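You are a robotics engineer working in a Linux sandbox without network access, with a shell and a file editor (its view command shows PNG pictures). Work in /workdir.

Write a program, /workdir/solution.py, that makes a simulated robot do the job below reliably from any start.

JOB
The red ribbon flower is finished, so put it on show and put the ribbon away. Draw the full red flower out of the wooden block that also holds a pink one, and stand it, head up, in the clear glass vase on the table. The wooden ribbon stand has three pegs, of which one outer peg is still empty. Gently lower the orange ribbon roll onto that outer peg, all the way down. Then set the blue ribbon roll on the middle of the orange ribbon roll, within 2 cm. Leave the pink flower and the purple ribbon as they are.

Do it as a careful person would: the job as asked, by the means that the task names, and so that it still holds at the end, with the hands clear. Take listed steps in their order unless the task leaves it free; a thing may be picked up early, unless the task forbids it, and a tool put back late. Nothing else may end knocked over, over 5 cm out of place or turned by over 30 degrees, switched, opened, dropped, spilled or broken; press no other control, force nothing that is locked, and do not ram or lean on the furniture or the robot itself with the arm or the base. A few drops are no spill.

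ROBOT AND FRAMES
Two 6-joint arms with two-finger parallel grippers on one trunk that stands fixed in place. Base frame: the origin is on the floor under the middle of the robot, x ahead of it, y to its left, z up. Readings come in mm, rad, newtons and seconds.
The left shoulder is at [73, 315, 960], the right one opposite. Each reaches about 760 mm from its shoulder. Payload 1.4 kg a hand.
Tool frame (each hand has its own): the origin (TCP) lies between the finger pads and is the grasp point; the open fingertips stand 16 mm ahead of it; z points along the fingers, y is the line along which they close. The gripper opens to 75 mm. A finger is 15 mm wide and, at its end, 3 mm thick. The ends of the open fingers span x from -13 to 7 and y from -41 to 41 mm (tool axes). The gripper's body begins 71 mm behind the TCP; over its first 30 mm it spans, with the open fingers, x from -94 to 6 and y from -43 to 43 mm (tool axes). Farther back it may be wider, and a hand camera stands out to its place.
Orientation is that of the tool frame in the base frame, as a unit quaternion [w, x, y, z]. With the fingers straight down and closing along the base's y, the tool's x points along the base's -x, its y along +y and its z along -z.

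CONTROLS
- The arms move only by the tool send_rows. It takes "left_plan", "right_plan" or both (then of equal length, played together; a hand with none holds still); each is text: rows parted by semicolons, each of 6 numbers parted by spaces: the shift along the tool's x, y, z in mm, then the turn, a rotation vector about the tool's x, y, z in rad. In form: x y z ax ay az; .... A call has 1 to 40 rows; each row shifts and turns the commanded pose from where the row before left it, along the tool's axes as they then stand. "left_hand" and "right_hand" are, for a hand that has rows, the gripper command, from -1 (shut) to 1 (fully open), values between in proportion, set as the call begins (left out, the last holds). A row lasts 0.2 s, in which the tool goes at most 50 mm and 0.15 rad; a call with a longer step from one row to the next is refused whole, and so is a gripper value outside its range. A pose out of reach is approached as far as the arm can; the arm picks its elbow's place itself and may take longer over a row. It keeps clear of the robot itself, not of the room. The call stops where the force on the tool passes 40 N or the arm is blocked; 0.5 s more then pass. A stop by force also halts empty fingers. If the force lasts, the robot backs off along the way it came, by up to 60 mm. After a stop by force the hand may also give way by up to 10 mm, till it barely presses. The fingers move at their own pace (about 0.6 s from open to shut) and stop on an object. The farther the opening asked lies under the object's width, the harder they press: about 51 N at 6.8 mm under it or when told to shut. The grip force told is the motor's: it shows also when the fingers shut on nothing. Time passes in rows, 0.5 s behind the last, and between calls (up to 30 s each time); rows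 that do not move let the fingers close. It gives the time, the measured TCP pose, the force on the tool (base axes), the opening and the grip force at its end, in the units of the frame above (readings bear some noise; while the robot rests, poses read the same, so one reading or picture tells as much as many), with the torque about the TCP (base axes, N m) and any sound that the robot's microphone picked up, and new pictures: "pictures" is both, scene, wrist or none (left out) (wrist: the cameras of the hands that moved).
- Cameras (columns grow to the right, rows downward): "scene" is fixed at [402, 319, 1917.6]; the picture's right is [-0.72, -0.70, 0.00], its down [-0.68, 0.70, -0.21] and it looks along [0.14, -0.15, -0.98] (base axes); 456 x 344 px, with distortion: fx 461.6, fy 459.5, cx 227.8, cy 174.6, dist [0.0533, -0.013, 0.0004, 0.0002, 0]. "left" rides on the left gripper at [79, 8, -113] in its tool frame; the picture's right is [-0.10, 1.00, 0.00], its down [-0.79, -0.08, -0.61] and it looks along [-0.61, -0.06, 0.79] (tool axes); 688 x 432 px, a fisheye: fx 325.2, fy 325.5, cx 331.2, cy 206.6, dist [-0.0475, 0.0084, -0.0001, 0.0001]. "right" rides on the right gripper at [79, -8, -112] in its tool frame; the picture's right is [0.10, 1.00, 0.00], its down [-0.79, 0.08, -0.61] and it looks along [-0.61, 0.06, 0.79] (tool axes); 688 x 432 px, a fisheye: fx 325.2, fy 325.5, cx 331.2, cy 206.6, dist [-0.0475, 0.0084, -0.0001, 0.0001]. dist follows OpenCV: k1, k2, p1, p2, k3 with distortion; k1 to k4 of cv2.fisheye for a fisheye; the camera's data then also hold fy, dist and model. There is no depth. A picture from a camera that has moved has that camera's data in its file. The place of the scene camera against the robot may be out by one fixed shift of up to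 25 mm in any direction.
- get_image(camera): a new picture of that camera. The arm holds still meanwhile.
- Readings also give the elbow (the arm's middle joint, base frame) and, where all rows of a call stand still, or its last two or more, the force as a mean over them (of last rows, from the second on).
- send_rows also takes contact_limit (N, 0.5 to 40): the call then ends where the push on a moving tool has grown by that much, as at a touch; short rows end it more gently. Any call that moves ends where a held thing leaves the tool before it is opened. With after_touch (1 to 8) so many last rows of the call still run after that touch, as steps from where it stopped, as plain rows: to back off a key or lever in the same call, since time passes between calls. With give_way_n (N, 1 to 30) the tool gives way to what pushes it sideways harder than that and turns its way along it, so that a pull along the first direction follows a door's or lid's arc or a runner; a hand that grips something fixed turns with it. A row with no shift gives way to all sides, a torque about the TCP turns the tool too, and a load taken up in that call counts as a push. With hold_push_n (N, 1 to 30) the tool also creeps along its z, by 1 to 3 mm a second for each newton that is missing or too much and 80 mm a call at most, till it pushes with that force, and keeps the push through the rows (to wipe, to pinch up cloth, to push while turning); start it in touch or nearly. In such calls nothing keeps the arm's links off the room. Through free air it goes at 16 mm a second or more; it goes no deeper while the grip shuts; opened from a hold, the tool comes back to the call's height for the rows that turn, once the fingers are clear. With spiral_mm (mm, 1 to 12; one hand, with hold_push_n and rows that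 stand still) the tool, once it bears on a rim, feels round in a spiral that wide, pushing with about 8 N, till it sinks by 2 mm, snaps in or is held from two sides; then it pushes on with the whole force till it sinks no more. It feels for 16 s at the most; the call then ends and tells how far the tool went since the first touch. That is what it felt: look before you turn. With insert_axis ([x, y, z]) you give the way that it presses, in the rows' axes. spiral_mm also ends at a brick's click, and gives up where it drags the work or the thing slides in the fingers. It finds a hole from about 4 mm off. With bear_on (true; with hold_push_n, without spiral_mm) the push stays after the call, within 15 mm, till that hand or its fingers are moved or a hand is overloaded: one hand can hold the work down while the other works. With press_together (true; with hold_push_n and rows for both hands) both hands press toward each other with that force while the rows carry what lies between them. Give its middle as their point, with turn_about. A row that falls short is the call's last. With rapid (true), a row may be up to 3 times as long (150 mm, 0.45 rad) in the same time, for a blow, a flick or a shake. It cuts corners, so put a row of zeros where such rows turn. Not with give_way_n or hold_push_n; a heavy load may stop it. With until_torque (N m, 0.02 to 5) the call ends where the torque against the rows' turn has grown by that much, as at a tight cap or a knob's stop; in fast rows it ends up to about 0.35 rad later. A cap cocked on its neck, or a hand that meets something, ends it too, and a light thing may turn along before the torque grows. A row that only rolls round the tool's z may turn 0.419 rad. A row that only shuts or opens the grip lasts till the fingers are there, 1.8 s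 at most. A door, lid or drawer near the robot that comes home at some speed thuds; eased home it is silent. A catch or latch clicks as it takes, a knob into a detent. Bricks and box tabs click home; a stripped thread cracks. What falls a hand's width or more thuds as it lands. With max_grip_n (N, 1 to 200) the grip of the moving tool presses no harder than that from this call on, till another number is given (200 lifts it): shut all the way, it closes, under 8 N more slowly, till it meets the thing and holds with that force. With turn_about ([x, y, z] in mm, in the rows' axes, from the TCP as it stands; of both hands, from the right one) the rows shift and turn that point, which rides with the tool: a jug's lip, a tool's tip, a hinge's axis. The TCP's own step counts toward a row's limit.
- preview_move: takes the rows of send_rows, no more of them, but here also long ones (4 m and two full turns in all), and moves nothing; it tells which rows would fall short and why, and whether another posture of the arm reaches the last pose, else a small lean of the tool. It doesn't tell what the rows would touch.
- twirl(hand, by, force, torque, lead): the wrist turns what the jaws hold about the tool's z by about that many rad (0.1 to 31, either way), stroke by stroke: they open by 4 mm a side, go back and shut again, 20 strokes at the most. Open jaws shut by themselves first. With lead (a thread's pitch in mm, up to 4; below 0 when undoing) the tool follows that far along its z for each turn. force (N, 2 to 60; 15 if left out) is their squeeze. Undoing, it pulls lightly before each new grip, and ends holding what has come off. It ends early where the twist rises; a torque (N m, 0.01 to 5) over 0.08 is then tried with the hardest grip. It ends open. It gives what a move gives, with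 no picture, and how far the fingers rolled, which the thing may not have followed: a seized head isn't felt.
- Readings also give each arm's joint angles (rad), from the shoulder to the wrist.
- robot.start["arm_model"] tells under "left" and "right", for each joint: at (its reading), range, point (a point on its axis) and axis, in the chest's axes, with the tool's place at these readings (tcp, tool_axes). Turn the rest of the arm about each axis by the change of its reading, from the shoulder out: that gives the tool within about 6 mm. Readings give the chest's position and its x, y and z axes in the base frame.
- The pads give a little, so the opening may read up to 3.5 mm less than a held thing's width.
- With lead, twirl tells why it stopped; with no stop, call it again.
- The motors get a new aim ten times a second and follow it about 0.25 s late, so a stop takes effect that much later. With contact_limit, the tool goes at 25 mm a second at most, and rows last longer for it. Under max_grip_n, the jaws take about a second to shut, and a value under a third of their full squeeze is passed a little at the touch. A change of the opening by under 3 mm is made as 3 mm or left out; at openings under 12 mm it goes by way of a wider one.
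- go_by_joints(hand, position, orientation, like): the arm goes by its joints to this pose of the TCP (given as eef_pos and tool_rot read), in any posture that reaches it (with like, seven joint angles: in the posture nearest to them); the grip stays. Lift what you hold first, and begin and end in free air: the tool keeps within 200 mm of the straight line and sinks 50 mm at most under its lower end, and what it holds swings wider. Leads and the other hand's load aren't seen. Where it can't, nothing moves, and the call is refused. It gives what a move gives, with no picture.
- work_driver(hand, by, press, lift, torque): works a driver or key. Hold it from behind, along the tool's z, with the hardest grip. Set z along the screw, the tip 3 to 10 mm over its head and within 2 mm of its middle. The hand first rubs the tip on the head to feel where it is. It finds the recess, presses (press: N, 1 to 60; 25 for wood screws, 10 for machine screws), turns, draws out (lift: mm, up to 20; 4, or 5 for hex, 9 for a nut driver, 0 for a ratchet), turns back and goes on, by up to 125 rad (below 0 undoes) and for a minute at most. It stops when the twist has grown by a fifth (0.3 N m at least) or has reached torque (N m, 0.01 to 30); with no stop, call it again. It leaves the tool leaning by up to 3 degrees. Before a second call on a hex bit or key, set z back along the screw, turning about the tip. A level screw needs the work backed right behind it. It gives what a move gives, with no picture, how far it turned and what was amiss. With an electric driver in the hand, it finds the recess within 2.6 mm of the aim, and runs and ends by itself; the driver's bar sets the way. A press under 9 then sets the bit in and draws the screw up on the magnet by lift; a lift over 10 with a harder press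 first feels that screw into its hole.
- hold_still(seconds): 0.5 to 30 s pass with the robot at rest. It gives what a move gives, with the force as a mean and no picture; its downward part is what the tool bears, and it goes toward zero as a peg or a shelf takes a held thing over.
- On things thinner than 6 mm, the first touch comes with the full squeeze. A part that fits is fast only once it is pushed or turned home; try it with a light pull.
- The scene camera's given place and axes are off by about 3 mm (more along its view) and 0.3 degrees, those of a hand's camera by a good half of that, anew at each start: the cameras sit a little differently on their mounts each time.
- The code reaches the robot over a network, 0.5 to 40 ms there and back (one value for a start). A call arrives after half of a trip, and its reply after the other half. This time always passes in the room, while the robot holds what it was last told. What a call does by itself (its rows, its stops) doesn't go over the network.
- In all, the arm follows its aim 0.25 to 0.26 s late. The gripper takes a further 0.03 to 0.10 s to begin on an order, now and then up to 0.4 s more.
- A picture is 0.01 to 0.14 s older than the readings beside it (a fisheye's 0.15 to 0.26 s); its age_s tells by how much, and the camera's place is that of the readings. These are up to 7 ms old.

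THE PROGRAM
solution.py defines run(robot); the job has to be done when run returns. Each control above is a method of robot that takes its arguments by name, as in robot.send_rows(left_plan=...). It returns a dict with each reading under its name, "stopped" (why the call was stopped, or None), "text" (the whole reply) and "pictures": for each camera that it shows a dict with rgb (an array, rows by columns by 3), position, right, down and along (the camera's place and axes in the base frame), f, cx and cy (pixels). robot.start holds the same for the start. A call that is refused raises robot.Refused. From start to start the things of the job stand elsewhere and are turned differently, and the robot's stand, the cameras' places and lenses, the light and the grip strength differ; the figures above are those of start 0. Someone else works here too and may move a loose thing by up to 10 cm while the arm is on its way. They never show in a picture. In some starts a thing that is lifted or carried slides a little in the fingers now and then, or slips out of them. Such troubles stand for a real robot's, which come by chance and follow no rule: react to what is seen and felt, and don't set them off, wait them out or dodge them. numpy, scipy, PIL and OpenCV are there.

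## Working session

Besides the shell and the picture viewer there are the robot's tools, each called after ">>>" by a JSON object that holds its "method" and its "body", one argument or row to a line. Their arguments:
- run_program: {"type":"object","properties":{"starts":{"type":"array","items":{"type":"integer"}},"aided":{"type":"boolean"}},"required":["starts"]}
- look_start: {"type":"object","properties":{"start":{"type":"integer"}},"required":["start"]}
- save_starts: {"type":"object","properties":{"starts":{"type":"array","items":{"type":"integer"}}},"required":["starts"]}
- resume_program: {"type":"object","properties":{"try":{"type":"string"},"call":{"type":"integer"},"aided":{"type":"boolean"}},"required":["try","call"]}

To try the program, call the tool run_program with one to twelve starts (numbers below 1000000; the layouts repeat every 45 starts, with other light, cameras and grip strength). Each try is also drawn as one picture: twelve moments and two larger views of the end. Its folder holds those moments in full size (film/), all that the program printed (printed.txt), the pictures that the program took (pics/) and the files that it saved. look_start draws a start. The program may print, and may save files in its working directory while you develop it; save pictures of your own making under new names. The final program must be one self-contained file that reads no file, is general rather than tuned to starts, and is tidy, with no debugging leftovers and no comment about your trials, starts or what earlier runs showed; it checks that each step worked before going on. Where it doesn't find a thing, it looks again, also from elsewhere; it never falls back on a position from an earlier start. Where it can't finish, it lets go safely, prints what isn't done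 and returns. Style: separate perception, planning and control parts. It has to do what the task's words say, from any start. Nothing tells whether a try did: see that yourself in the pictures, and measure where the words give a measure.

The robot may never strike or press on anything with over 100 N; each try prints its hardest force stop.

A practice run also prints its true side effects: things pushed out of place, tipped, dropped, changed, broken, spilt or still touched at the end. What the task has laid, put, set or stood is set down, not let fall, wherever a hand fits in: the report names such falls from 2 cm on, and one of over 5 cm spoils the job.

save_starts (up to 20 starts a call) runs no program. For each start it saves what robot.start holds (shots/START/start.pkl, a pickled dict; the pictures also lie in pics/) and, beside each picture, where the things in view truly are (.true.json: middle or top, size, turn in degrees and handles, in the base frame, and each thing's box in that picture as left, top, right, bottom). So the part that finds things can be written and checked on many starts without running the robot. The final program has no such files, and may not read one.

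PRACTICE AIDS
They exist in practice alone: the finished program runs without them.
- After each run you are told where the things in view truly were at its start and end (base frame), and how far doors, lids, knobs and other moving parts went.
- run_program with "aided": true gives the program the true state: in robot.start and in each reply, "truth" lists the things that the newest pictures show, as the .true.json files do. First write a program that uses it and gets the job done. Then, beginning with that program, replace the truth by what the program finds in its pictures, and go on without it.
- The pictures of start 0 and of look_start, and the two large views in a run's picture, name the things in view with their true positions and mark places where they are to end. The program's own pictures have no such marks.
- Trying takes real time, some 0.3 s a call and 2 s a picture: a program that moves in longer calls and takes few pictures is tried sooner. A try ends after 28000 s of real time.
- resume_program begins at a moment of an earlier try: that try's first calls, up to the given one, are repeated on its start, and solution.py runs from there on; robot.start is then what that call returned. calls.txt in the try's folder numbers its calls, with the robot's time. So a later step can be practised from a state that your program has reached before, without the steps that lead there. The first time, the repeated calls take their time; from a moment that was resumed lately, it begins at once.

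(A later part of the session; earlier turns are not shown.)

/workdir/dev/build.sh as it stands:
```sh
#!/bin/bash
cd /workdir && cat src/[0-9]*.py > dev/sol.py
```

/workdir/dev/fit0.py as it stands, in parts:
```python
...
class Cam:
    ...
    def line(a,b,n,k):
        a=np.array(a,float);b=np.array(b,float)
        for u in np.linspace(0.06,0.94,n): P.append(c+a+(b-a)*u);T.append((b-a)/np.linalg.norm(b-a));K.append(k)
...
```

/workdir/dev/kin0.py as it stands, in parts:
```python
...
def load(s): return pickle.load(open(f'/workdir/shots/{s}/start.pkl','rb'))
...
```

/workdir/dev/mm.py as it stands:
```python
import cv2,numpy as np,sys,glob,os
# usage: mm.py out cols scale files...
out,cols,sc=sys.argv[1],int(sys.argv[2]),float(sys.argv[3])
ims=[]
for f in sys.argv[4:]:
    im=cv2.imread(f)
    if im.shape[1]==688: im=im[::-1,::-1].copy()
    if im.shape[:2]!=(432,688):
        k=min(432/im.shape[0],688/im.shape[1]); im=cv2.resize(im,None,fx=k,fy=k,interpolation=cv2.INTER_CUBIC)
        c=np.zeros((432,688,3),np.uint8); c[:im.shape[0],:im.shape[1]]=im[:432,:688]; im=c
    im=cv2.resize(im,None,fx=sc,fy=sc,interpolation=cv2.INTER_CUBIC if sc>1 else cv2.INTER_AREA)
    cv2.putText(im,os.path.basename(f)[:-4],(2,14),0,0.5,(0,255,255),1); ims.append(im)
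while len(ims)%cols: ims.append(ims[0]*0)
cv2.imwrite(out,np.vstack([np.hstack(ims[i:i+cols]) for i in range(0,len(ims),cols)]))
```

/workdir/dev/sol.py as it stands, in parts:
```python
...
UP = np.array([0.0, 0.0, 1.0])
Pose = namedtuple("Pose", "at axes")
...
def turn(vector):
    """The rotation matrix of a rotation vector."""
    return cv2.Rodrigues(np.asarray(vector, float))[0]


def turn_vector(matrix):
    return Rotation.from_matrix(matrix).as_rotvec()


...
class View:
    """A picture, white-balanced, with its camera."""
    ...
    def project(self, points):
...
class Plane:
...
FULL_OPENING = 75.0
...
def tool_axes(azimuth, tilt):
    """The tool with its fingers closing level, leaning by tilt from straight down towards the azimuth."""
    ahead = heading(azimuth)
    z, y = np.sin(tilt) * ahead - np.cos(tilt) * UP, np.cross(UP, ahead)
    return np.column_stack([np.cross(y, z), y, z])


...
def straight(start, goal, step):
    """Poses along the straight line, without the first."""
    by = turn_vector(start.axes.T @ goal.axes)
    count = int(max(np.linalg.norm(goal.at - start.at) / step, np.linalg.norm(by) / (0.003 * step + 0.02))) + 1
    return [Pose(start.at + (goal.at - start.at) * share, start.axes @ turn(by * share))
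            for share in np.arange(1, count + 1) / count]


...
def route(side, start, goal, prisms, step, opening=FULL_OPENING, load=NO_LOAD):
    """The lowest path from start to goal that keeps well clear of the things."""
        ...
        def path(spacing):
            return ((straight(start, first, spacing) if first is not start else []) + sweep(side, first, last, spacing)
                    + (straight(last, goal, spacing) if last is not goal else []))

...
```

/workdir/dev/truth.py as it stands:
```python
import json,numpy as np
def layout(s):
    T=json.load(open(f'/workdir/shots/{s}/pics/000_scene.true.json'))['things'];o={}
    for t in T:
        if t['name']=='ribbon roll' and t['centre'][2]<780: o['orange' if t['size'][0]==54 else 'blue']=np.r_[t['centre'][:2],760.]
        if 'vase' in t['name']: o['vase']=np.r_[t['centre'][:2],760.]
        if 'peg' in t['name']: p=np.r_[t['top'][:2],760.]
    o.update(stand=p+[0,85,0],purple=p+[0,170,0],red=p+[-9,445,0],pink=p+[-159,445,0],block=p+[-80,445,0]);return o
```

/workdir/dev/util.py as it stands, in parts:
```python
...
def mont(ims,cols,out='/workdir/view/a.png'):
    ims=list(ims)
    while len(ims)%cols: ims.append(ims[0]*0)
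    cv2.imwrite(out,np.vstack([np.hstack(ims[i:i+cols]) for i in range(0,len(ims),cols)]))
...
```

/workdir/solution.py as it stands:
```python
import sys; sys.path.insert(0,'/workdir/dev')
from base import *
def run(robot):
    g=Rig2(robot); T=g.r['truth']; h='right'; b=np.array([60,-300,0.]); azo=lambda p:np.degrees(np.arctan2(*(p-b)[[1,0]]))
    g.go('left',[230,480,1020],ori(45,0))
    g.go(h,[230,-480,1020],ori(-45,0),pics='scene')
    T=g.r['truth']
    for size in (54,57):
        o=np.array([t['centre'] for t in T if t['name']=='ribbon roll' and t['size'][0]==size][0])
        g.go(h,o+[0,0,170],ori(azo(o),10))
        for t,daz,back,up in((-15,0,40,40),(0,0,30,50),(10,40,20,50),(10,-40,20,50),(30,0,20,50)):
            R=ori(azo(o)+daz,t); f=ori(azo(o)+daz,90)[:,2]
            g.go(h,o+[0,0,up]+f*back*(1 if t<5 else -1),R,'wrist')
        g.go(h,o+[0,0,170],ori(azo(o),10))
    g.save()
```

View /workdir/start0/pics/000_scene.png

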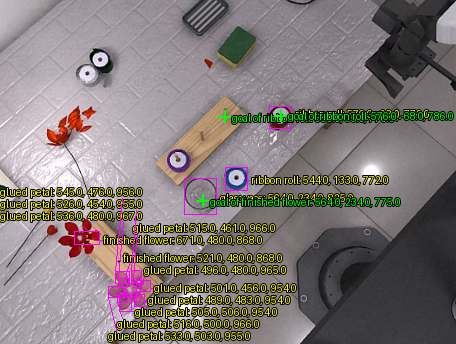

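```bash
cd /workdir; cd dev; python3 -c "
from truth import layout
import numpy as np
for s in range(45):
    T=layout(s); print(s, 'red',T['red'][:2].round(), 'vase',T['vase'][:2].round(), 'd',(T['vase']-T['red'])[:2].round(),'o',T['orange'][:2].round(),'b',T['blue'][:2].round(),'peg',(T['stand']-[0,85,0])[:2].round())
"; cat ../shots/10/pics/000_scene.true.json | head -c 3000
```

```text
0 red [671. 480.] vase [564. 234.] d [-107. -246.] o [576. -68.] b [544. 133.] peg [680.  35.]
1 red [571. 180.] vase [522.  49.] d [ -49. -131.] o [ 483. -401.] b [ 483. -111.] peg [ 580. -265.]
2 red [621. 330.] vase [641. 175.] d [  20. -155.] o [ 458. -218.] b [496.  25.] peg [ 630. -115.]
3 red [621. 230.] vase [631. 123.] d [  10. -107.] o [ 530. -298.] b [506. -80.] peg [ 630. -215.]
4 red [521. 330.] vase [551. 219.] d [  30. -111.] o [ 487. -242.] b [374.  12.] peg [ 530. -115.]
5 red [521. 130.] vase [485.   7.] d [ -36. -123.] o [ 406. -371.] b [ 364. -237.] peg [ 530. -315.]
6 red [671. 380.] vase [524. 219.] d [-147. -161.] o [ 577. -138.] b [591.  74.] peg [680. -65.]
7 red [671. 280.] vase [668. 173.] d [  -3. -107.] o [ 518. -164.] b [542. -53.] peg [ 680. -165.]
8 red [621. 130.] vase [622.  17.] d [   1. -113.] o [ 542. -447.] b [ 506. -223.] peg [ 630. -315.]
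9 red [671. 280.] vase [531.  92.] d [-140. -188.] o [ 539. -279.] b [580. -87.] peg [ 680. -165.]
10 red [571. 480.] vase [491. 365.] d [ -80. -115.] o [ 422. -107.] b [411. 110.] peg [580.  35.]
11 red [521. 330.] vase [465. 178.] d [ -56. -152.] o [ 369. -235.] b [358. -15.] peg [ 530. -115.]
12 red [671. 280.] vase [557. 133.] d [-114. -147.] o [ 565. -242.] b [534. -72.] peg [ 680. -165.]
13 red [671. 280.] vase [564.  55.] d [-107. -225.] o [ 586. -196.] b [541. -77.] peg [ 680. -165.]
14 red [671. 280.] vase [581. 121.] d [ -90. -159.] o [ 548. -244.] b [549. -55.] peg [ 680. -165.]
15 red [571. 280.] vase [547. 161.] d [ -24. -119.] o [ 423. -234.] b [480. -18.] peg [ 580. -165.]
16 red [521. 330.] vase [424. 230.] d [ -97. -100.] o [ 365. -233.] b [392.  32.] peg [ 530. -115.]
17 red [521. 330.] vase [471. 213.] d [ -50. -117.] o [ 448. -258.] b [383. -93.] peg [ 530. -115.]
18 red [571. 280.] vase [433.  82.] d [-138. -198.] o [ 486. -186.] b [481. -59.] peg [ 580. -165.]
19 red [571. 280.] vase [554. 158.] d [ -17. -122.] o [ 420. -127.] b [456. -30.] peg [ 580. -165.]
20 red [571. 180.] vase [429. -37.] d [-142. -217.] o [ 481. -284.] b [ 437. -181.] peg [ 580. -265.]
21 red [471. 280.] vase [353. 169.] d [-118. -111.] o [ 319. -178.] b [336. -55.] peg [ 480. -165.]
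22 red [471. 280.] vase [390. 182.] d [-81. -98.] o [ 377. -292.] b [ 344. -163.] peg [ 480. -165.]
23 red [571. 280.] vase [458. 150.] d [-113. -130.] o [ 455. -204.] b [486. -85.] peg [ 580. -165.]
24 red [621. 230.] vase [548. 123.] d [ -73. -107.] o [ 503. -268.] b [464. -71.] peg [ 630. -215.]
25 red [671. 280.] vase [526. 105.] d [-145. -175.] o [ 582. -251.] b [ 511. -140.] peg [ 680. -165.]
26 red [671. 380.] vase [572. 154.] d [ -99. -226.] o [ 529. -185.] b [564.  27.] peg [680. -65.]
27 red [621. 330.] vase [667. 235.] d [ 46. -95.] o [ 473. -230.] b [ 522. -100.] peg [ 630. -115.]
28 red [621. 230.] vase [615.  76.] d [  -6. -154.] o [ 478. -293.] b [ 466. -171.] peg [ 630. -215.]
29 red [521. 330.] vase [561. 200.] d [  40. -130.] o [393. -98.] b [364.   1.] peg [ 530. -115.]
30 red [671. 280.] vase [540.  52.] d [-131. -228.] o [ 613. -282.] b [547. -51.] peg [ 680. -165.]
31 red [671. 280.] vase [667. 166.] d [  -4. -114.] o [ 514. -211.] b [542. -41.] peg [ 680. -165.]
32 red [521. 330.] vase [450. 166.] d [ -71. -164.] o [ 417. -149.] b [402.   0.] peg [ 530. -115.]
33 red [621. 330.] vase [537. 215.] d [ -84. -115.] o [ 491. -258.] b [516. -35.] peg [ 630. -115.]
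34 red [671. 280.] vase [617. 160.] d [ -54. -120.] o [ 514. -217.] b [536. -55.] peg [ 680. -165.]
35 red [571. 280.] vase [578. 139.] d [   7. -141.] o [ 407. -263.] b [ 443. -150.] peg [ 580. -165.]
36 red [671. 280.] vase [516. 103.] d [-155. -177.] o [ 530. -272.] b [ 572. -115.] peg [ 680. -165.]
37 red [521. 330.] vase [407. 166.] d [-114. -164.] o [ 466. -235.] b [394. -12.] peg [ 530. -115.]
38 red [521. 330.] vase [426. 190.] d [ -95. -140.] o [415. -87.] b [443.   5.] peg [ 530. -115.]
39 red [521. 230.] vase [463.  87.] d [ -58. -143.] o [ 391. -214.] b [ 437. -118.] peg [ 530. -215.]
40 red [571. 280.] vase [567. 143.] d [  -4. -137.] o [ 432. -150.] b [446. -42.] peg [ 580. -165.]
41 red [621. 230.] vase [510. 120.] d [-111. -110.] o [ 545. -280.] b [ 495. -145.] peg [ 630. -215.]
42 red [571. 380.] vase [448. 264.] d [-123. -116.] o [ 534. -195.] b [417.  84.] peg [580. -65.]
43 red [621. 230.] vase [622. 101.] d [   1. -129.] o [ 478. -168.] b [540. -86.] peg [ 630. -215.]
44 red [521. 330.] vase [374. 117.] d [-147. -213.] o [ 369. -228.] b [375.  -1.] peg [ 530. -115.]
{"time_s": 0.0, "things": [{"name": "finished flower", "centre": [571.0, 480.0, 868.0], "size": [23.0, 23.0, 193.0], "yaw": -90.0, "tilt": 3, "foot_top_z": [771.0, 965.0], "box": [344, 141, 359, 166]}, {"name": "glass vase", "centre": [491.0, 365.0, 825.0], "size": [75.0, 75.0, 130.0], "yaw": -8.0, "tilt": 0, "foot_top_z": [760.0, 890.0], "box": [289, 152, 317, 186]}, {"name": "ribbon roll", "centre": [422.0, -107.0, 772.0], "size": [54.0, 54.0, 25.0], "yaw": -124.0, "tilt": 0, "foot_top_z": [760.0, 785.0], "box": [169, 254, 188, 274]}, {"name": "third ribbon stand peg", "top": [580.0, 35.0, 776.0], "size": [64.0, 64.0], "yaw": -90.0}, {"name": "ribbon roll", "centre": [411.0, 110.0, 772.0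], "size": [57.0, 57.0, 25.0], "yaw": 133.0, "tilt": 0, "foot_top_z": [760.0, 785.0], "box": [217, 203, 236, 222]}, {"name": "glued petal", "centre": [389.0, 483.0, 954.0], "corners": [[409.0, 481.0, 941.0], [390.0, 494.0, 954.0], [374.0, 485.0, 971.0], [384.0, 473.0, 956.0]], "top_z": 971.0, "own_corners": [[396.0, 491.0, 949.0], [381.0, 493.0, 963.0], [379.0, 476.0, 962.0], [395.0, 474.0, 949.0]], "lies_open": 0.84, "box": [305, 101, 311, 112]}, {"name": "glued petal", "centre": [405.0, 506.0, 954.0], "corners": [[415.0, 507.0, 951.0], [397.0, 519.0, 970.0], [393.0, 504.0, 956.0], [414.0, 487.0, 942.0]], "top_z": 970.0, "own_corners": [[415.0, 503.0, 949.0], [408.0, 518.0, 962.0], [393.0, 511.0, 962.0], [400.0, 496.0, 949.0]], "lies_open": 0.84, "box": [314, 98, 322, 110]}, {"name": "glued petal", "centre": [396.0, 480.0, 965.0], "corners": [[408.0, 480.0, 945.0], [396.0, 491.0, 965.0], [391.0, 480.0, 980.0], [397.0, 469.0, 965.0]], "top_z": 988.0, "own_corners": [[400.0, 488.0, 958.0], [393.0, 488.0, 977.0], [393.0, 472.0, 977.0], [400.0, 472.0, 958.0]], "lies_open": 0.44, "box": [308, 102, 313, 112]}, {"name": "finished flower", "centre": [421.0, 480.0, 868.0], "size": [23.0, 23.0, 193.0], "yaw": -90.0, "tilt": 3, "foot_top_z": [771.0, 965.0], "box": [309, 109, 320, 136]}, {"name": "ribbon end", "centre": [443.0, -120.0, 773.0], "corners": [[457.0, -104.0, 785.0], [452.0, -90.0, 760.0], [413.0, -134.0, 760.0], [427.0, -136.0, 760.0]], "top_z": 785.0, "own_corners": [[413.0, -134.0, 760.0], [452.0, -90.0, 760.0], [452.0, -90.0, 785.0], [413.0, -134.0, 785.0]], "lies_open": 0.14, "box": [170, 266, 190, 275]}, {"name": "glued petal", "centre": [416.0, 500.0, 966.0], "corners": [[427.0, 500.0, 966.0], [412.0, 504.0, 978.0], [405.0, 500.0, 965.0], [417.0, 489.0, 945.0]],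 "top_z": 989.0, "own_corners": [[424.0, 497.0, 959.0], [423.0, 503.0, 979.0], [407.0, 503.0, 978.0], [408.0, 496.0, 958.0]], "lies_open": 0.42, "box": [317, 102, 324, 111]}, {"name": "glued petal", "centre": [401.0, 456.0, 954.0], "corners": [[410.0, 450.0, 954.0], [413.0, 473.0, 942.0], [390.0, 460.0, 956.0], [392.0, 444.0, 971.0]], "top_z": 971.0, "own_corners": [[398.0, 466.0, 948.0], [389.0, 454.0, 963.0], [403.0, 444.0, 963.0], [412.0, 458.0, 950.0]], "lies_open": 0.82, "box": [302, 111, 311
```

```bash
cd /workdir; ls runs; for d in runs/*; do echo $d $(ls $d/pics 2>/dev/null | wc -l); done; ls runs/005*/ runs/005*/film runs/005*/pics | head -90; ls view
```

```text
004_start2
005_start1
006_start1
006_start15
006_start46
007_start1
008_start2
009_start15
010_start30
011_start30
012_start30
013_start11
013_start16
runs/004_start2 6
runs/005_start1 40
runs/006_start1 40
runs/006_start15 40
runs/006_start46 40
runs/007_start1 80
runs/008_start2 6
runs/009_start15 52
runs/010_start30 6
runs/011_start30 6
runs/012_start30 6
runs/013_start11 28
runs/013_start16 28
runs/005_start1/:
calls.txt
film
film.png
log.pkl
pics
printed.txt
solution.py

runs/005_start1/film:
00_0s.png
01_6s.png
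02_11s.png
03_11s.png
04_17s.png
05_19s.png
06_21s.png
07_27s.png
08_29s.png
09_29s.png
10_30s.png
11_30s.png

runs/005_start1/pics:
000_left.json
000_left.png
000_right.json
000_right.png
000_scene.json
000_scene.png
001_right.json
001_right.png
002_right.json
002_right.png
003_right.json
003_right.png
004_right.json
004_right.png
007_right.json
007_right.png
008_right.json
008_right.png
010_right.json
010_right.png
011_right.json
011_right.png
014_left.json
014_left.png
014_scene.json
014_scene.png
015_left.json
015_left.png
015_scene.json
015_scene.png
017_left.json
017_left.png
019_left.json
019_left.png
019_scene.json
019_scene.png
020_left.json
020_left.png
020_scene.json
020_scene.png
a.png
b.png
m0.png
m12.png
m16.png
m4.png
m8.png
```

View /workdir/runs/005_start1/film.png

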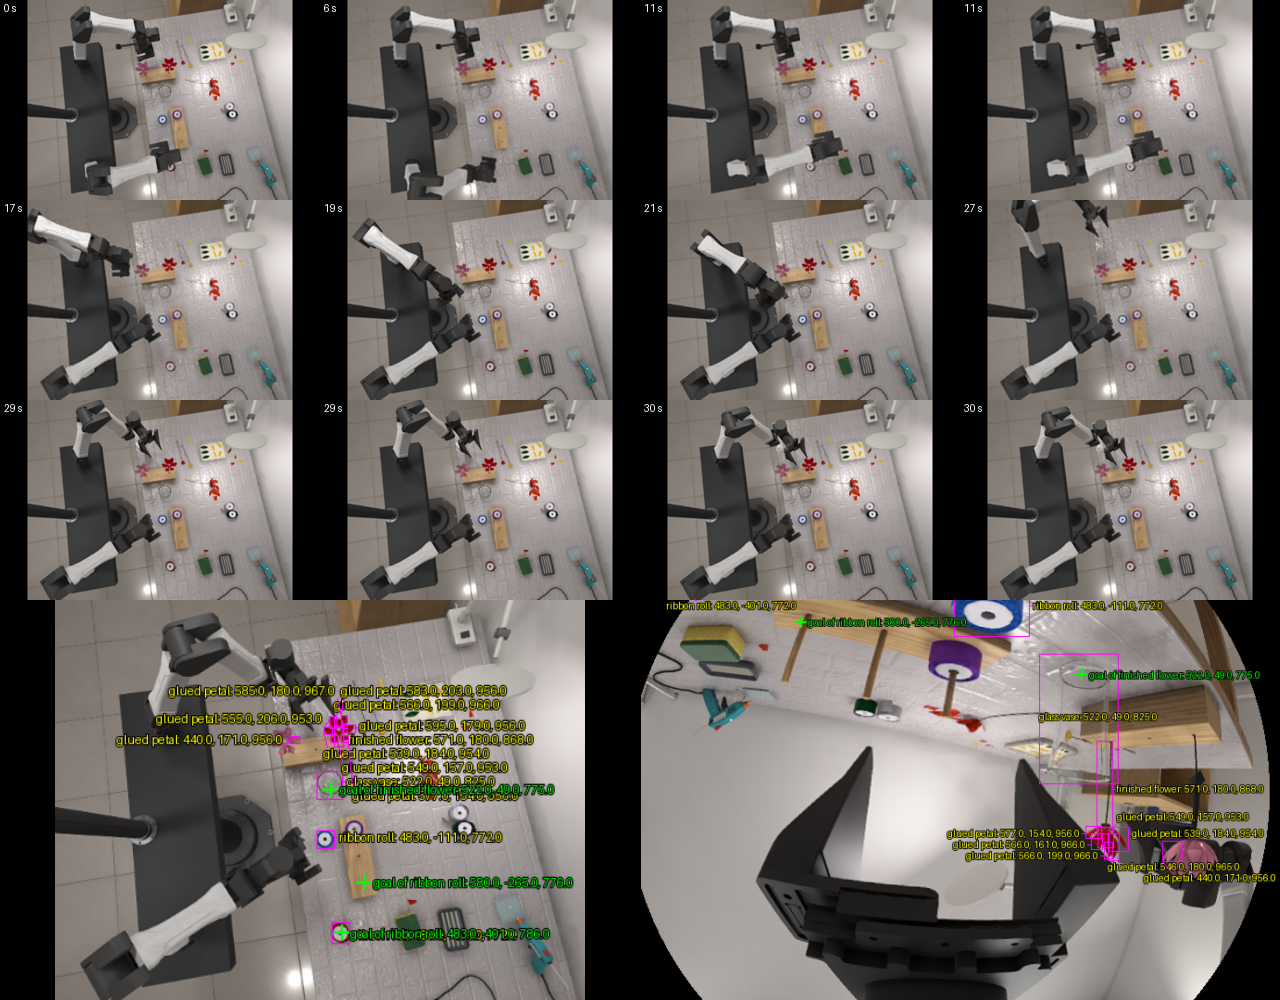

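```bash
cd /workdir; cat runs/005_start1/solution.py; cat runs/005_start1/printed.txt | cut -c1-200 | tail -20; python3 dev/mm.py view/a.png 2 1 runs/005_start1/pics/0{14,15,17,19}_left.png
```

```text
import numpy as np, pickle, os, sys, time
from scipy.spatial.transform import Rotation as Ro
def pose(r,h):
    q=r[h+'_tool_rot']; return np.array(r[h+'_eef_pos']),Ro.from_quat([q[1],q[2],q[3],q[0]]).as_matrix()
def ori(az,t):
    az,t=np.radians([az,t]); f=np.array([np.cos(az),np.sin(az),0]); u=np.array([0,0,1.])
    z=np.sin(t)*f-np.cos(t)*u; y=np.cross(u,f); return np.column_stack([np.cross(y,z),y,z])
def rows(p0,R0,p1,R1,step=40,turn=0.12):
    w=Ro.from_matrix(R0.T@R1).as_rotvec(); n=int(max(1,np.ceil(np.linalg.norm(p1-p0)/step),np.ceil(np.linalg.norm(w)/turn)))
    out=[];R=R0
    for i in range(n):
        out.append(np.r_[R.T@(p1-p0)/n,w/n]); R=R@Ro.from_rotvec(w/n).as_matrix()
    return out
def run(robot):
    np.set_printoptions(precision=1,suppress=True)
    print(os.getcwd(),os.listdir('.'),os.path.exists('/workdir/dev'))
    r=robot.start
    cmd={h:pose(r,h) for h in('left','right')}
    log=[r]
    def go(h,p,R,pics=None,**k):
        p=np.array(p,float)
        rs=rows(*cmd[h],p,R)+[np.zeros(6)]*2
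        kw={h+'_plan':';'.join(' '.join('%.4f'%v for v in x) for x in rs)}
        if pics: kw['pictures']=pics
        r=robot.send_rows(**kw,**k); cmd[h]=(p,R)
        pm,Rm=pose(r,h); print(h,p,'err',pm-p,np.degrees(Ro.from_matrix(Rm@R.T).as_rotvec()),r['stopped'],r[h+'_wrist_force'],r['time'])
        log.append(r); return r
    # start 1: orange (483,-401) blue (483,-111) peg (580,-265) vase (522,49) red (571,180)
    r=go('right',[440,-390,900],ori(-12,0),'wrist'); print(r['text'])
    go('right',[470,-400,850],ori(-12,20),'wrist')
    go('right',[470,-400,830],ori(-12,42),'wrist')
    go('right',[483,-401,790],ori(-12,42),'wrist')
    go('right',[470,-400,900],ori(-12,42))
    go('right',[560,-265,900],ori(0,42),'wrist')
    go('right',[560,-265,900],ori(0,20),'wrist')
    go('right',[530,-265,920],ori(0,0),'wrist')
    go('right',[420,-150,950],ori(20,45),'wrist')
    go('left',[300,200,950],ori(-20,20))
    go('left',[350,0,1000],ori(-60,45),'both')
    go('left',[350,20,1050],ori(-70,20),'both')
    go('left',[350,300,1050],ori(0,45))
    go('left',[450,380,1000],ori(-55,65),'wrist')
    go('left',[510,280,915],ori(-60,90),'both')
    go('left',[540,230,915],ori(-60,90),'both')
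    pickle.dump(log,open('log.pkl','wb'))
right_joint angles: [-0.229, 0.661, 0.0, 1.248, 1.227, 1.569, -0.017]
right_elbow: [237.0, -341.0, 1168.0]
right joints allow a turn about the tool's z of: [2.094, -2.094]
chest position: [0.1, 0.0, 960.0]
chest axes: [[1.0, 0.0, 0.0], [0.0, 1.0, 0.0], [0.0, 0.0, 1.0]]
right [ 470. -400.  850.] err [ 0.8  1.3 -2.8] [ 0.   0.5 -0.3] None [4.5, -1.0, -0.1] 3.2
right [ 470. -400.  830.] err [ 0.4  1.6 -3.8] [ 0.2  0.8 -0.1] None [4.2, -0.6, -0.7] 4.9
right [ 483. -401.  790.] err [-4.   1.8  0.1] [0.2 0.7 0.1] None [-3.3, 0.5, 1.5] 6.2
right [ 470. -400.  900.] err [-1.6  1.9 -4.8] [ 0.2  0.5 -0.1] None [0.2, 0.6, -1.8] 7.8
right [ 560. -265.  900.] err [-0.4 -3.9  1.8] [ 0.  -0.5 -0.1] None [-4.8, -1.2, 0.5] 9.7
right [ 560. -265.  900.] err [-0.7 -1.9  3.2] [-0.4 -0.7  0.3] None [-6.2, 0.0, -0.9] 11.4
right [ 530. -265.  920.] err [ 9.4 -0.8 -2.9] [-0.2 -7.1  0.1] None [-2.8, 0.1, 0.5] 12.6
right [ 420. -150.  950.] err [  5.3   1.8 -19.8] [ 0.2 -6.1 -0.5] None [5.5, 2.4, 1.4] 15.1
left [300. 200. 950.] err [0.9 0.  0.6] [-0.4  0.2 -0.2] None [2.4, 0.3, 1.6] 17.1
left [ 350.    0. 1000.] err [-1.   1.9 -1.6] [-0.  0.  1.] None [-1.7, 1.5, 0.4] 19.4
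left [ 350.   20. 1050.] err [0.7 1.1 1.9] [-0.6 -0.1  0.3] None [-4.0, 3.7, -3.5] 21.1
left [ 350.  300. 1050.] err [ 0.2 -0.7  0.7] [ 0.4  0.3 -0.1] None [0.6, -0.6, 1.8] 24.3
left [ 450.  380. 1000.] err [-1.4 -0.9 -0.4] [0.7 0.1 0. ] None [-2.8, -3.6, -1.1] 27.0
left [510. 280. 915.] err [2.3 0.  6.3] [ 0.1 -0.6  0.6] None [-1.4, 0.8, 4.1] 28.7
left [540. 230. 915.] err [-2.8 -2.   5.7] [-0.3 -0.3 -0.3] None [-3.9, 0.2, 2.0] 30.1
```

```bash
cd /workdir; python3 dev/mm.py view/a.png 2 1 runs/005_start1/pics/0{15,17,19,20}_left.png
```

```text
(no output)
```

View /workdir/view/a.png

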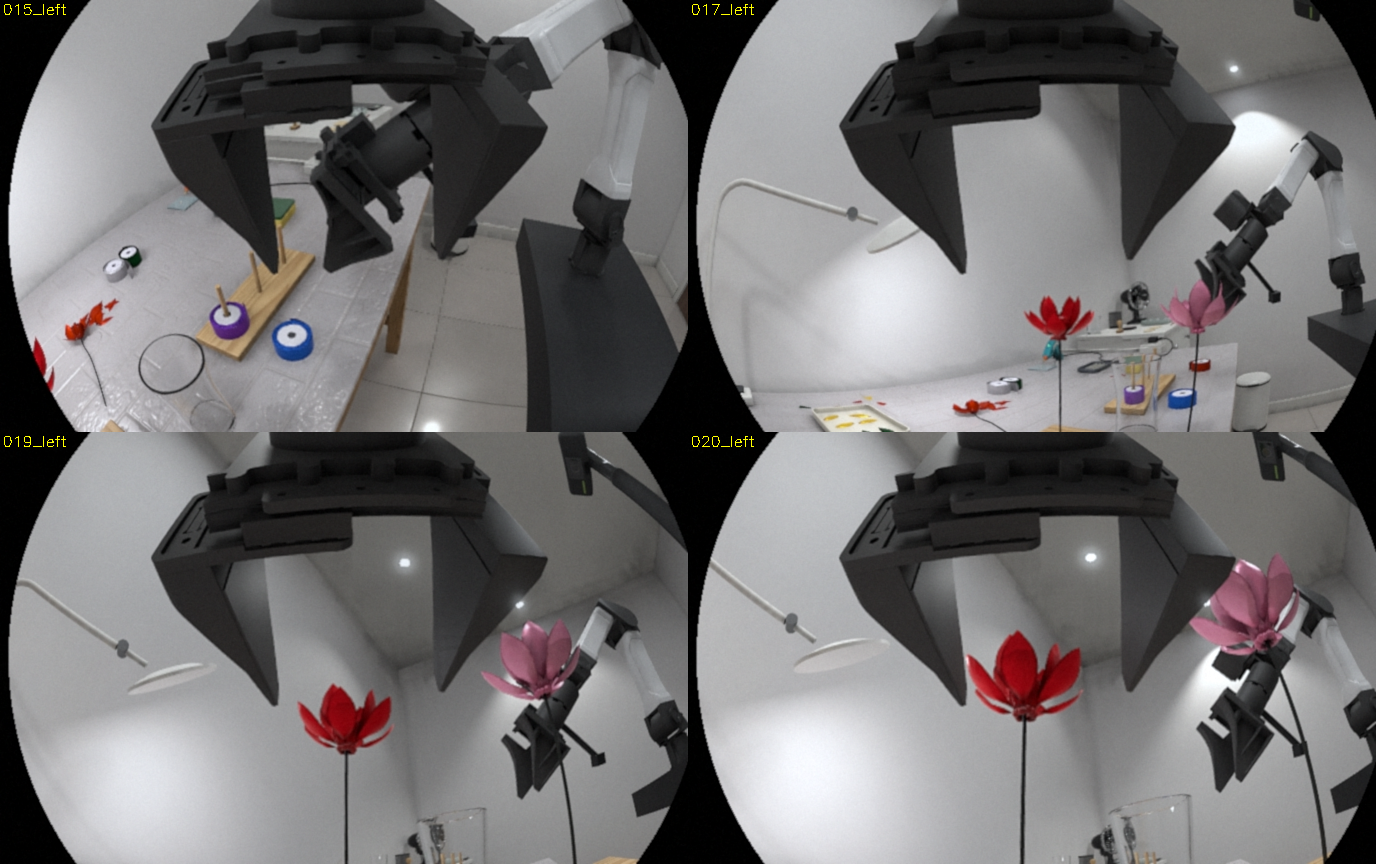

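```bash
cd /workdir; cat > src/30_control.py <<'EOF'
# ----------------------------------------------------------------------------
# Control: one arm, its gripper and its camera
# ----------------------------------------------------------------------------

ROWS_PER_CALL = 36
TRAVEL, CAREFUL, SLOW = 36.0, 14.0, 5.0


class Hand:
    """An arm.  The soft joints trail the commanded pose, and the true tool is turned a little against the read one."""

    def __init__(self, robot, side):
        self.robot, self.side, self.reply = robot, side, robot.start
        self.twist, self.twist_doubt = np.zeros(3), np.eye(3) * np.radians(3) ** 2
        self.command = self._read_pose()
        self.opening = FULL_OPENING

    def _read_pose(self):
        w, x, y, z = self.reply[self.side + "_tool_rot"]
        return Pose(np.array(self.reply[self.side + "_eef_pos"], float), Rotation.from_quat([x, y, z, w]).as_matrix())

    @property
    def pose(self):
        at, axes = self._read_pose()
        return Pose(at, axes @ turn(self.twist))

    @property
    def aim(self):
        return Pose(self.command.at, self.command.axes @ turn(self.twist))

    @property
    def width(self):
        return self.reply[self.side + "_gripper_width"]

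    @property
    def upward_force(self):
        return self.reply.get(self.side + "_mean force", self.reply[self.side + "_wrist_force"])[2]

    def level(self, seen_up, doubt):
        """Learn the true tool's turn from an upright that the last picture showed, to within so many rad."""
        axes = self.pose.axes
        slopes, spread = axes[:2], self.twist_doubt + np.eye(3) * np.radians(0.3) ** 2
        gain = spread @ slopes.T @ np.linalg.inv(slopes @ spread @ slopes.T + np.eye(2) * doubt ** 2)
        self.twist = self.twist + gain @ np.cross(seen_up, UP)[:2]
        self.twist_doubt = spread - gain @ slopes @ spread

    def _row(self, pose):
        """The row that brings the command to this pose, rounded as the robot rounds it."""
        at, axes = self.command
        shift = np.round((pose.at - at) @ axes, 1)
        by = np.round(turn_vector(axes.T @ pose.axes @ turn(-self.twist)), 3)
        self.command = Pose(at + axes @ shift, axes @ turn(by))
        return " ".join(f"{value:.3f}" for value in (*shift, *by))

    def _send(self, rows, **options):
        self.reply = self.robot.send_rows(**{self.side + "_plan": ";".join(rows)}, **options)
        read = self._read_pose()
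        astray = (np.linalg.norm(read.at - self.command.at) > 25
                  or np.linalg.norm(turn_vector(read.axes.T @ self.command.axes)) > 0.09)
        if self.reply["stopped"] or astray:
            self.command = read
            return False
        return True

    def follow(self, path, still=1, **options):
        """Command these poses, a row each; False if the arm stopped short."""
        for first in range(0, len(path), ROWS_PER_CALL):
            rows = [self._row(pose) for pose in path[first:first + ROWS_PER_CALL]]
            last = first + ROWS_PER_CALL >= len(path)
            if not self._send(rows + ["0 0 0 0 0 0"] * still * last, **options):
                return False
        return True

    def move(self, goal, step=CAREFUL, **options):
        return self.follow(straight(self.aim, goal, step), **options)

    def nudge(self, shift, by=(0, 0, 0), step=SLOW, **options):
        """Shift and turn the command, in the base's axes."""
        return self.move(Pose(self.aim.at + shift, turn(by) @ self.aim.axes), step, **options)

    def settle(self, goal, tolerance=1.5, tries=6):
        """Lead the command on till the tool itself is at the goal."""
        for _ in range(tries):
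            shift, by = goal.at - self.pose.at, turn_vector(goal.axes @ self.pose.axes.T)
            if np.linalg.norm(shift) < tolerance and np.linalg.norm(by) < 0.01 * tolerance:
                return True
            if not self.nudge(0.85 * shift, 0.85 * by):
                break
        return False

    def grip(self, opening, force=200):
        self.opening = opening
        self._send(["0 0 0 0 0 0"] * 5, max_grip_n=force, **{self.side + "_hand": 2 * opening / FULL_OPENING - 1})

    def picture(self):
        return self.robot.get_image(camera=self.side)["pictures"][self.side]

    def view(self, picture):
        """A picture taken where the hand now is, with its camera where it truly is."""
        view, (at, axes) = View(picture), self._read_pose()
        correction = axes @ turn(self.twist) @ axes.T
        view.origin, view.axes = at + correction @ (view.origin - at), correction @ view.axes
        return view


EOF
dev/build.sh
cat > solution.py <<'EOF'
import sys; sys.path.insert(0,'/workdir/dev')
from sol import *
import pickle
def run(robot):
    L,R=Hand(robot,'left'),Hand(robot,'right');D=np.radians;log=[]
    def go(h,p,az,t,roll=0):
        g=Pose(np.array(p,float),tool_axes(D(az),D(t))@turn([0,0,D(roll)]))
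        h.follow(route(h.side,h.aim,g,[],TRAVEL));h.settle(g)
    def snap():
        p=L.picture();log.append((p,L.pose,R.pose,R.width));print(L.pose.at,R.pose.at)
    L.move(Pose(L.aim.at+[0,0,150],L.aim.axes));R.move(Pose(R.aim.at+[0,0,150],R.aim.axes))
    go(R,[480,-150,1100],20,88)
    go(L,[380,-10,1130],-70,62);snap()
    R.grip(0);snap()
    go(R,[480,-150,1100],20,88,90);snap()
    R.grip(75);snap()
    go(R,[480,-150,1100],20,88,-90);snap()
    R.grip(25);snap()
    pickle.dump(log,open('log.pkl','wb'))
EOF
```

```text
(no output)
```

>>> {"method": "run_program", "body": {
  "starts": [2],
  "aided": true
}}

```text
start 2: the program ran to its end; ended at 40 s after 22 calls; force stops 0; side effects: none; picture: runs/014_start2/film.png
truly, at the start (base frame, mm): finished flower middle [621.0, 330.0, 868.0], turned -90.0 degrees; glass vase middle [641.0, 175.0, 825.0], turned -75.0 degrees; ribbon roll middle [458.0, -218.0, 772.0], turned -93.0 degrees; third ribbon stand peg top [630.0, -115.0, 776.0], turned -90.0 degrees; ribbon roll middle [496.0, 25.0, 772.0], turned 95.0 degrees; glued petal middle [439.0, 333.0, 954.0], its own corners [[446.0, 341.0, 949.0], [431.0, 343.0, 963.0], [429.0, 326.0, 962.0], [445.0, 324.0, 949.0]], 84% lying open; ribbon end middle [483.0, -219.0, 773.0], its own corners [[464.0, -245.0, 760.0], [475.0, -188.0, 760.0], [475.0, -188.0, 785.0], [464.0, -245.0, 785.0]], 16% lying open; glued petal middle [455.0, 356.0, 954.0], its own corners [[465.0, 353.0, 949.0], [458.0, 368.0, 962.0], [443.0, 361.0, 962.0], [450.0, 346.0, 949.0]], 84% lying open; glued petal middle [476.0, 304.0, 955.0], its own corners [[466.0, 307.0, 950.0], [471.0, 292.0, 964.0], [487.0, 298.0, 965.0], [482.0, 313.0, 951.0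]], 81% lying open; glued petal middle [466.0, 350.0, 966.0], its own corners [[474.0, 347.0, 959.0], [473.0, 353.0, 979.0], [457.0, 353.0, 978.0], [458.0, 346.0, 958.0]], 42% lying open; glued petal middle [483.0, 353.0, 955.0], its own corners [[486.0, 342.0, 951.0], [495.0, 355.0, 965.0], [482.0, 365.0, 964.0], [473.0, 352.0, 950.0]], 78% lying open; glued petal middle [486.0, 330.0, 967.0], its own corners [[483.0, 322.0, 959.0], [489.0, 322.0, 979.0], [488.0, 338.0, 979.0], [483.0, 338.0, 959.0]], 37% lying open; glued petal middle [495.0, 326.0, 956.0], its own corners [[487.0, 319.0, 950.0], [502.0, 317.0, 965.0], [504.0, 333.0, 966.0], [490.0, 335.0, 950.0]], 80% lying open; flower stand middle [550.0, 330.0, 785.0], turned -90.0 degrees; glued petal middle [589.0, 334.0, 954.0], its own corners [[596.0, 341.0, 949.0], [581.0, 343.0, 963.0], [579.0, 327.0, 962.0], [595.0, 325.0, 949.0]], 83% lying open; glued petal middle [599.0, 307.0, 953.0], its own corners [[597.0, 317.0, 948.0], [587.0, 304.0, 960.0], [600.0, 294.0, 961.0], [610.0, 307.0, 948.0]], 85% lying open
truly, at the end (base frame, mm): finished flower middle [621.0, 330.0, 868.0], turned -90.0 degrees; glass vase middle [641.0, 175.0, 825.0], turned -75.0 degrees; ribbon roll middle [458.0, -218.0, 772.0], turned -93.0 degrees; third ribbon stand peg top [630.0, -115.0, 776.0], turned -90.0 degrees; ribbon roll middle [496.0, 25.0, 772.0], turned 95.0 degrees; ribbon end middle [483.0, -219.0, 773.0], its own corners [[464.0, -245.0, 760.0], [475.0, -188.0, 760.0], [475.0, -188.0, 785.0], [464.0, -245.0, 785.0]], 16% lying open; ribbon end middle [477.0, 45.0, 773.0], its own corners [[493.0, 54.0, 760.0], [464.0, 32.0, 760.0], [464.0, 32.0, 785.0], [493.0, 54.0, 785.0]], 17% lying open; glued petal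 middle [451.0, 306.0, 954.0], its own corners [[448.0, 316.0, 948.0], [439.0, 304.0, 963.0], [453.0, 294.0, 963.0], [462.0, 308.0, 950.0]], 82% lying open; glued petal middle [476.0, 304.0, 955.0], its own corners [[466.0, 307.0, 950.0], [471.0, 292.0, 964.0], [487.0, 298.0, 965.0], [482.0, 313.0, 951.0]], 81% lying open; glued petal middle [446.0, 330.0, 965.0], its own corners [[450.0, 338.0, 958.0], [443.0, 338.0, 977.0], [443.0, 322.0, 977.0], [450.0, 322.0, 958.0]], 44% lying open; ribbon stand middle [630.0, -30.0, 807.0], turned -90.0 degrees; ribbon end middle [610.0, 35.0, 789.0], its own corners [[601.0, 51.0, 776.0], [624.0, 22.0, 776.0], [624.0, 23.0, 801.0], [601.0, 51.0, 801.0]], 17% lying open; glued petal middle [439.0, 333.0, 954.0], its own corners [[446.0, 341.0, 949.0], [431.0, 343.0, 963.0], [429.0, 326.0, 962.0], [445.0, 324.0, 949.0]], 84% lying open; glued petal middle [486.0, 330.0, 967.0], its own corners [[483.0, 322.0, 959.0], [489.0, 322.0, 979.0], [488.0, 338.0, 979.0], [483.0, 338.0, 959.0]], 37% lying open; glued petal middle [495.0, 326.0, 956.0], its own corners [[487.0, 319.0, 950.0], [502.0, 317.0, 965.0], [504.0, 333.0, 966.0], [490.0, 335.0, 950.0]], 80% lying open; glued petal middle [466.0, 350.0, 966.0], its own corners [[474.0, 347.0, 959.0], [473.0, 353.0, 979.0], [457.0, 353.0, 978.0], [458.0, 346.0, 958.0]], 42% lying open
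[ 380.2  -11.  1130.1] [ 478.9 -149.5 1091.4]
[ 380.2  -11.  1130.1] [ 478.9 -149.2 1092.6]
[ 380.2  -11.  1130.1] [ 480.  -150.2 1099.1]
[ 380.2  -11.  1130.1] [ 479.5 -150.1 1098.2]
[ 380.2  -11.  1130.1] [ 479.6 -149.7 1101.1]
[ 380.2  -11.  1130.1] [ 480.  -149.7 1099.9]
```

```bash
cd /workdir; ls runs/014_start2/pics; python3 dev/mm.py view/a.png 2 1 $(ls runs/014_start2/pics/*_left.png | tail -6)
```

```text
000_left.json
000_left.png
000_right.json
000_right.png
000_scene.json
000_scene.png
011_left.json
011_left.png
013_left.json
013_left.png
018_left.json
018_left.png
020_left.json
020_left.png
025_left.json
025_left.png
027_left.json
027_left.png
```

View /workdir/view/a.png

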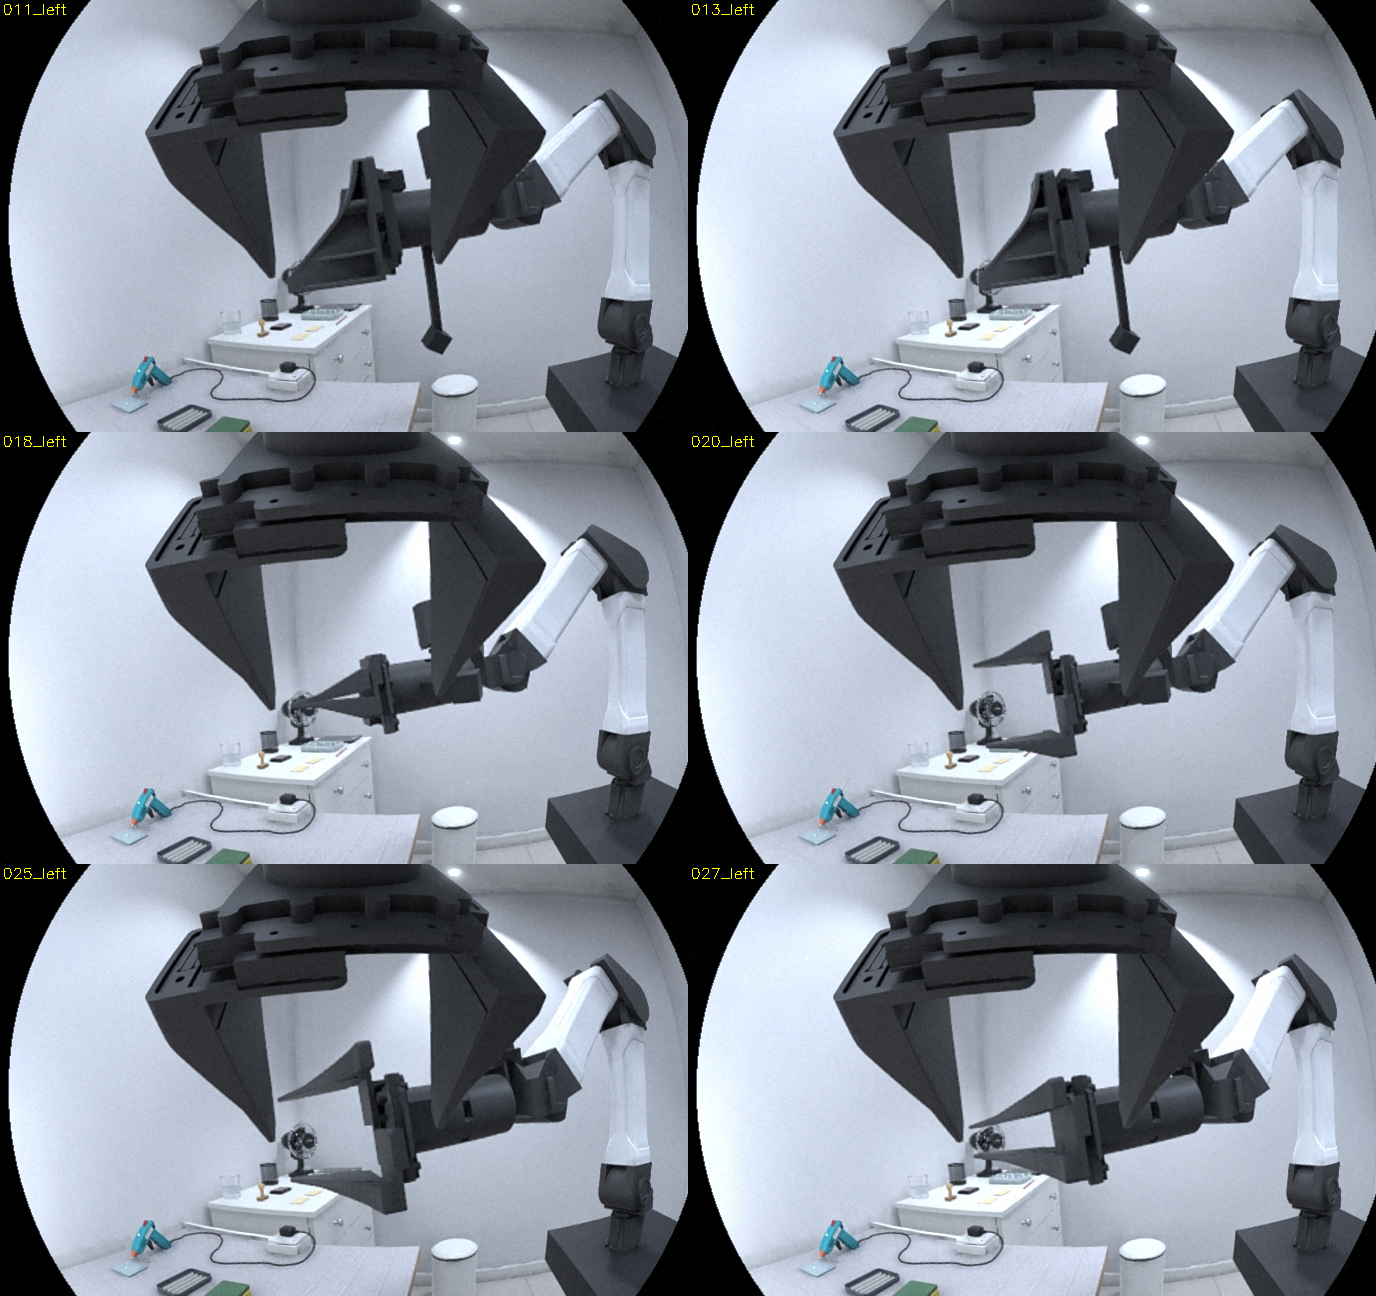

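```bash
cd /workdir/dev; cat > g1.py <<'EOF'
from util import *
L=pickle.load(open('/workdir/runs/014_start2/log.pkl','rb'));ims=[]
for i,plane in((1,'x'),(2,'y'),(5,'y'),(3,'y')):
    p,_,R,w=L[i];v=View(p);k=2.4
    z,u=np.meshgrid(np.arange(30,-240,-1/k),np.arange(-120,120,1/k))
    loc=np.stack([u,u*0+8,z],-1) if plane=='x' else np.stack([u*0-20,u,z],-1)
    px=v.project(R.at+loc@R.axes.T).astype(np.float32)
    im=cv2.remap(np.clip((v.rgb/.9)**.6*255,0,255).astype(np.uint8),px[...,0],px[...,1],cv2.INTER_CUBIC)[...,::-1].copy()
    for a in range(20,-240,-20): cv2.line(im,(int((30-a)*k),0),(int((30-a)*k),999),(0,0,255) if a==0 else (0,200,0));cv2.putText(im,str(a),(int((30-a)*k),10),0,.35,(0,0,255))
    for a in range(-100,120,20): cv2.line(im,(0,int((a+120)*k)),(999,int((a+120)*k)),(0,0,255) if a==0 else (0,200,0));cv2.putText(im,str(a),(0,int((a+120)*k)),0,.35,(0,0,255))
    ims.append(im)
mont(ims,2)
EOF
python3 g1.py
```

```text
(no output)
```

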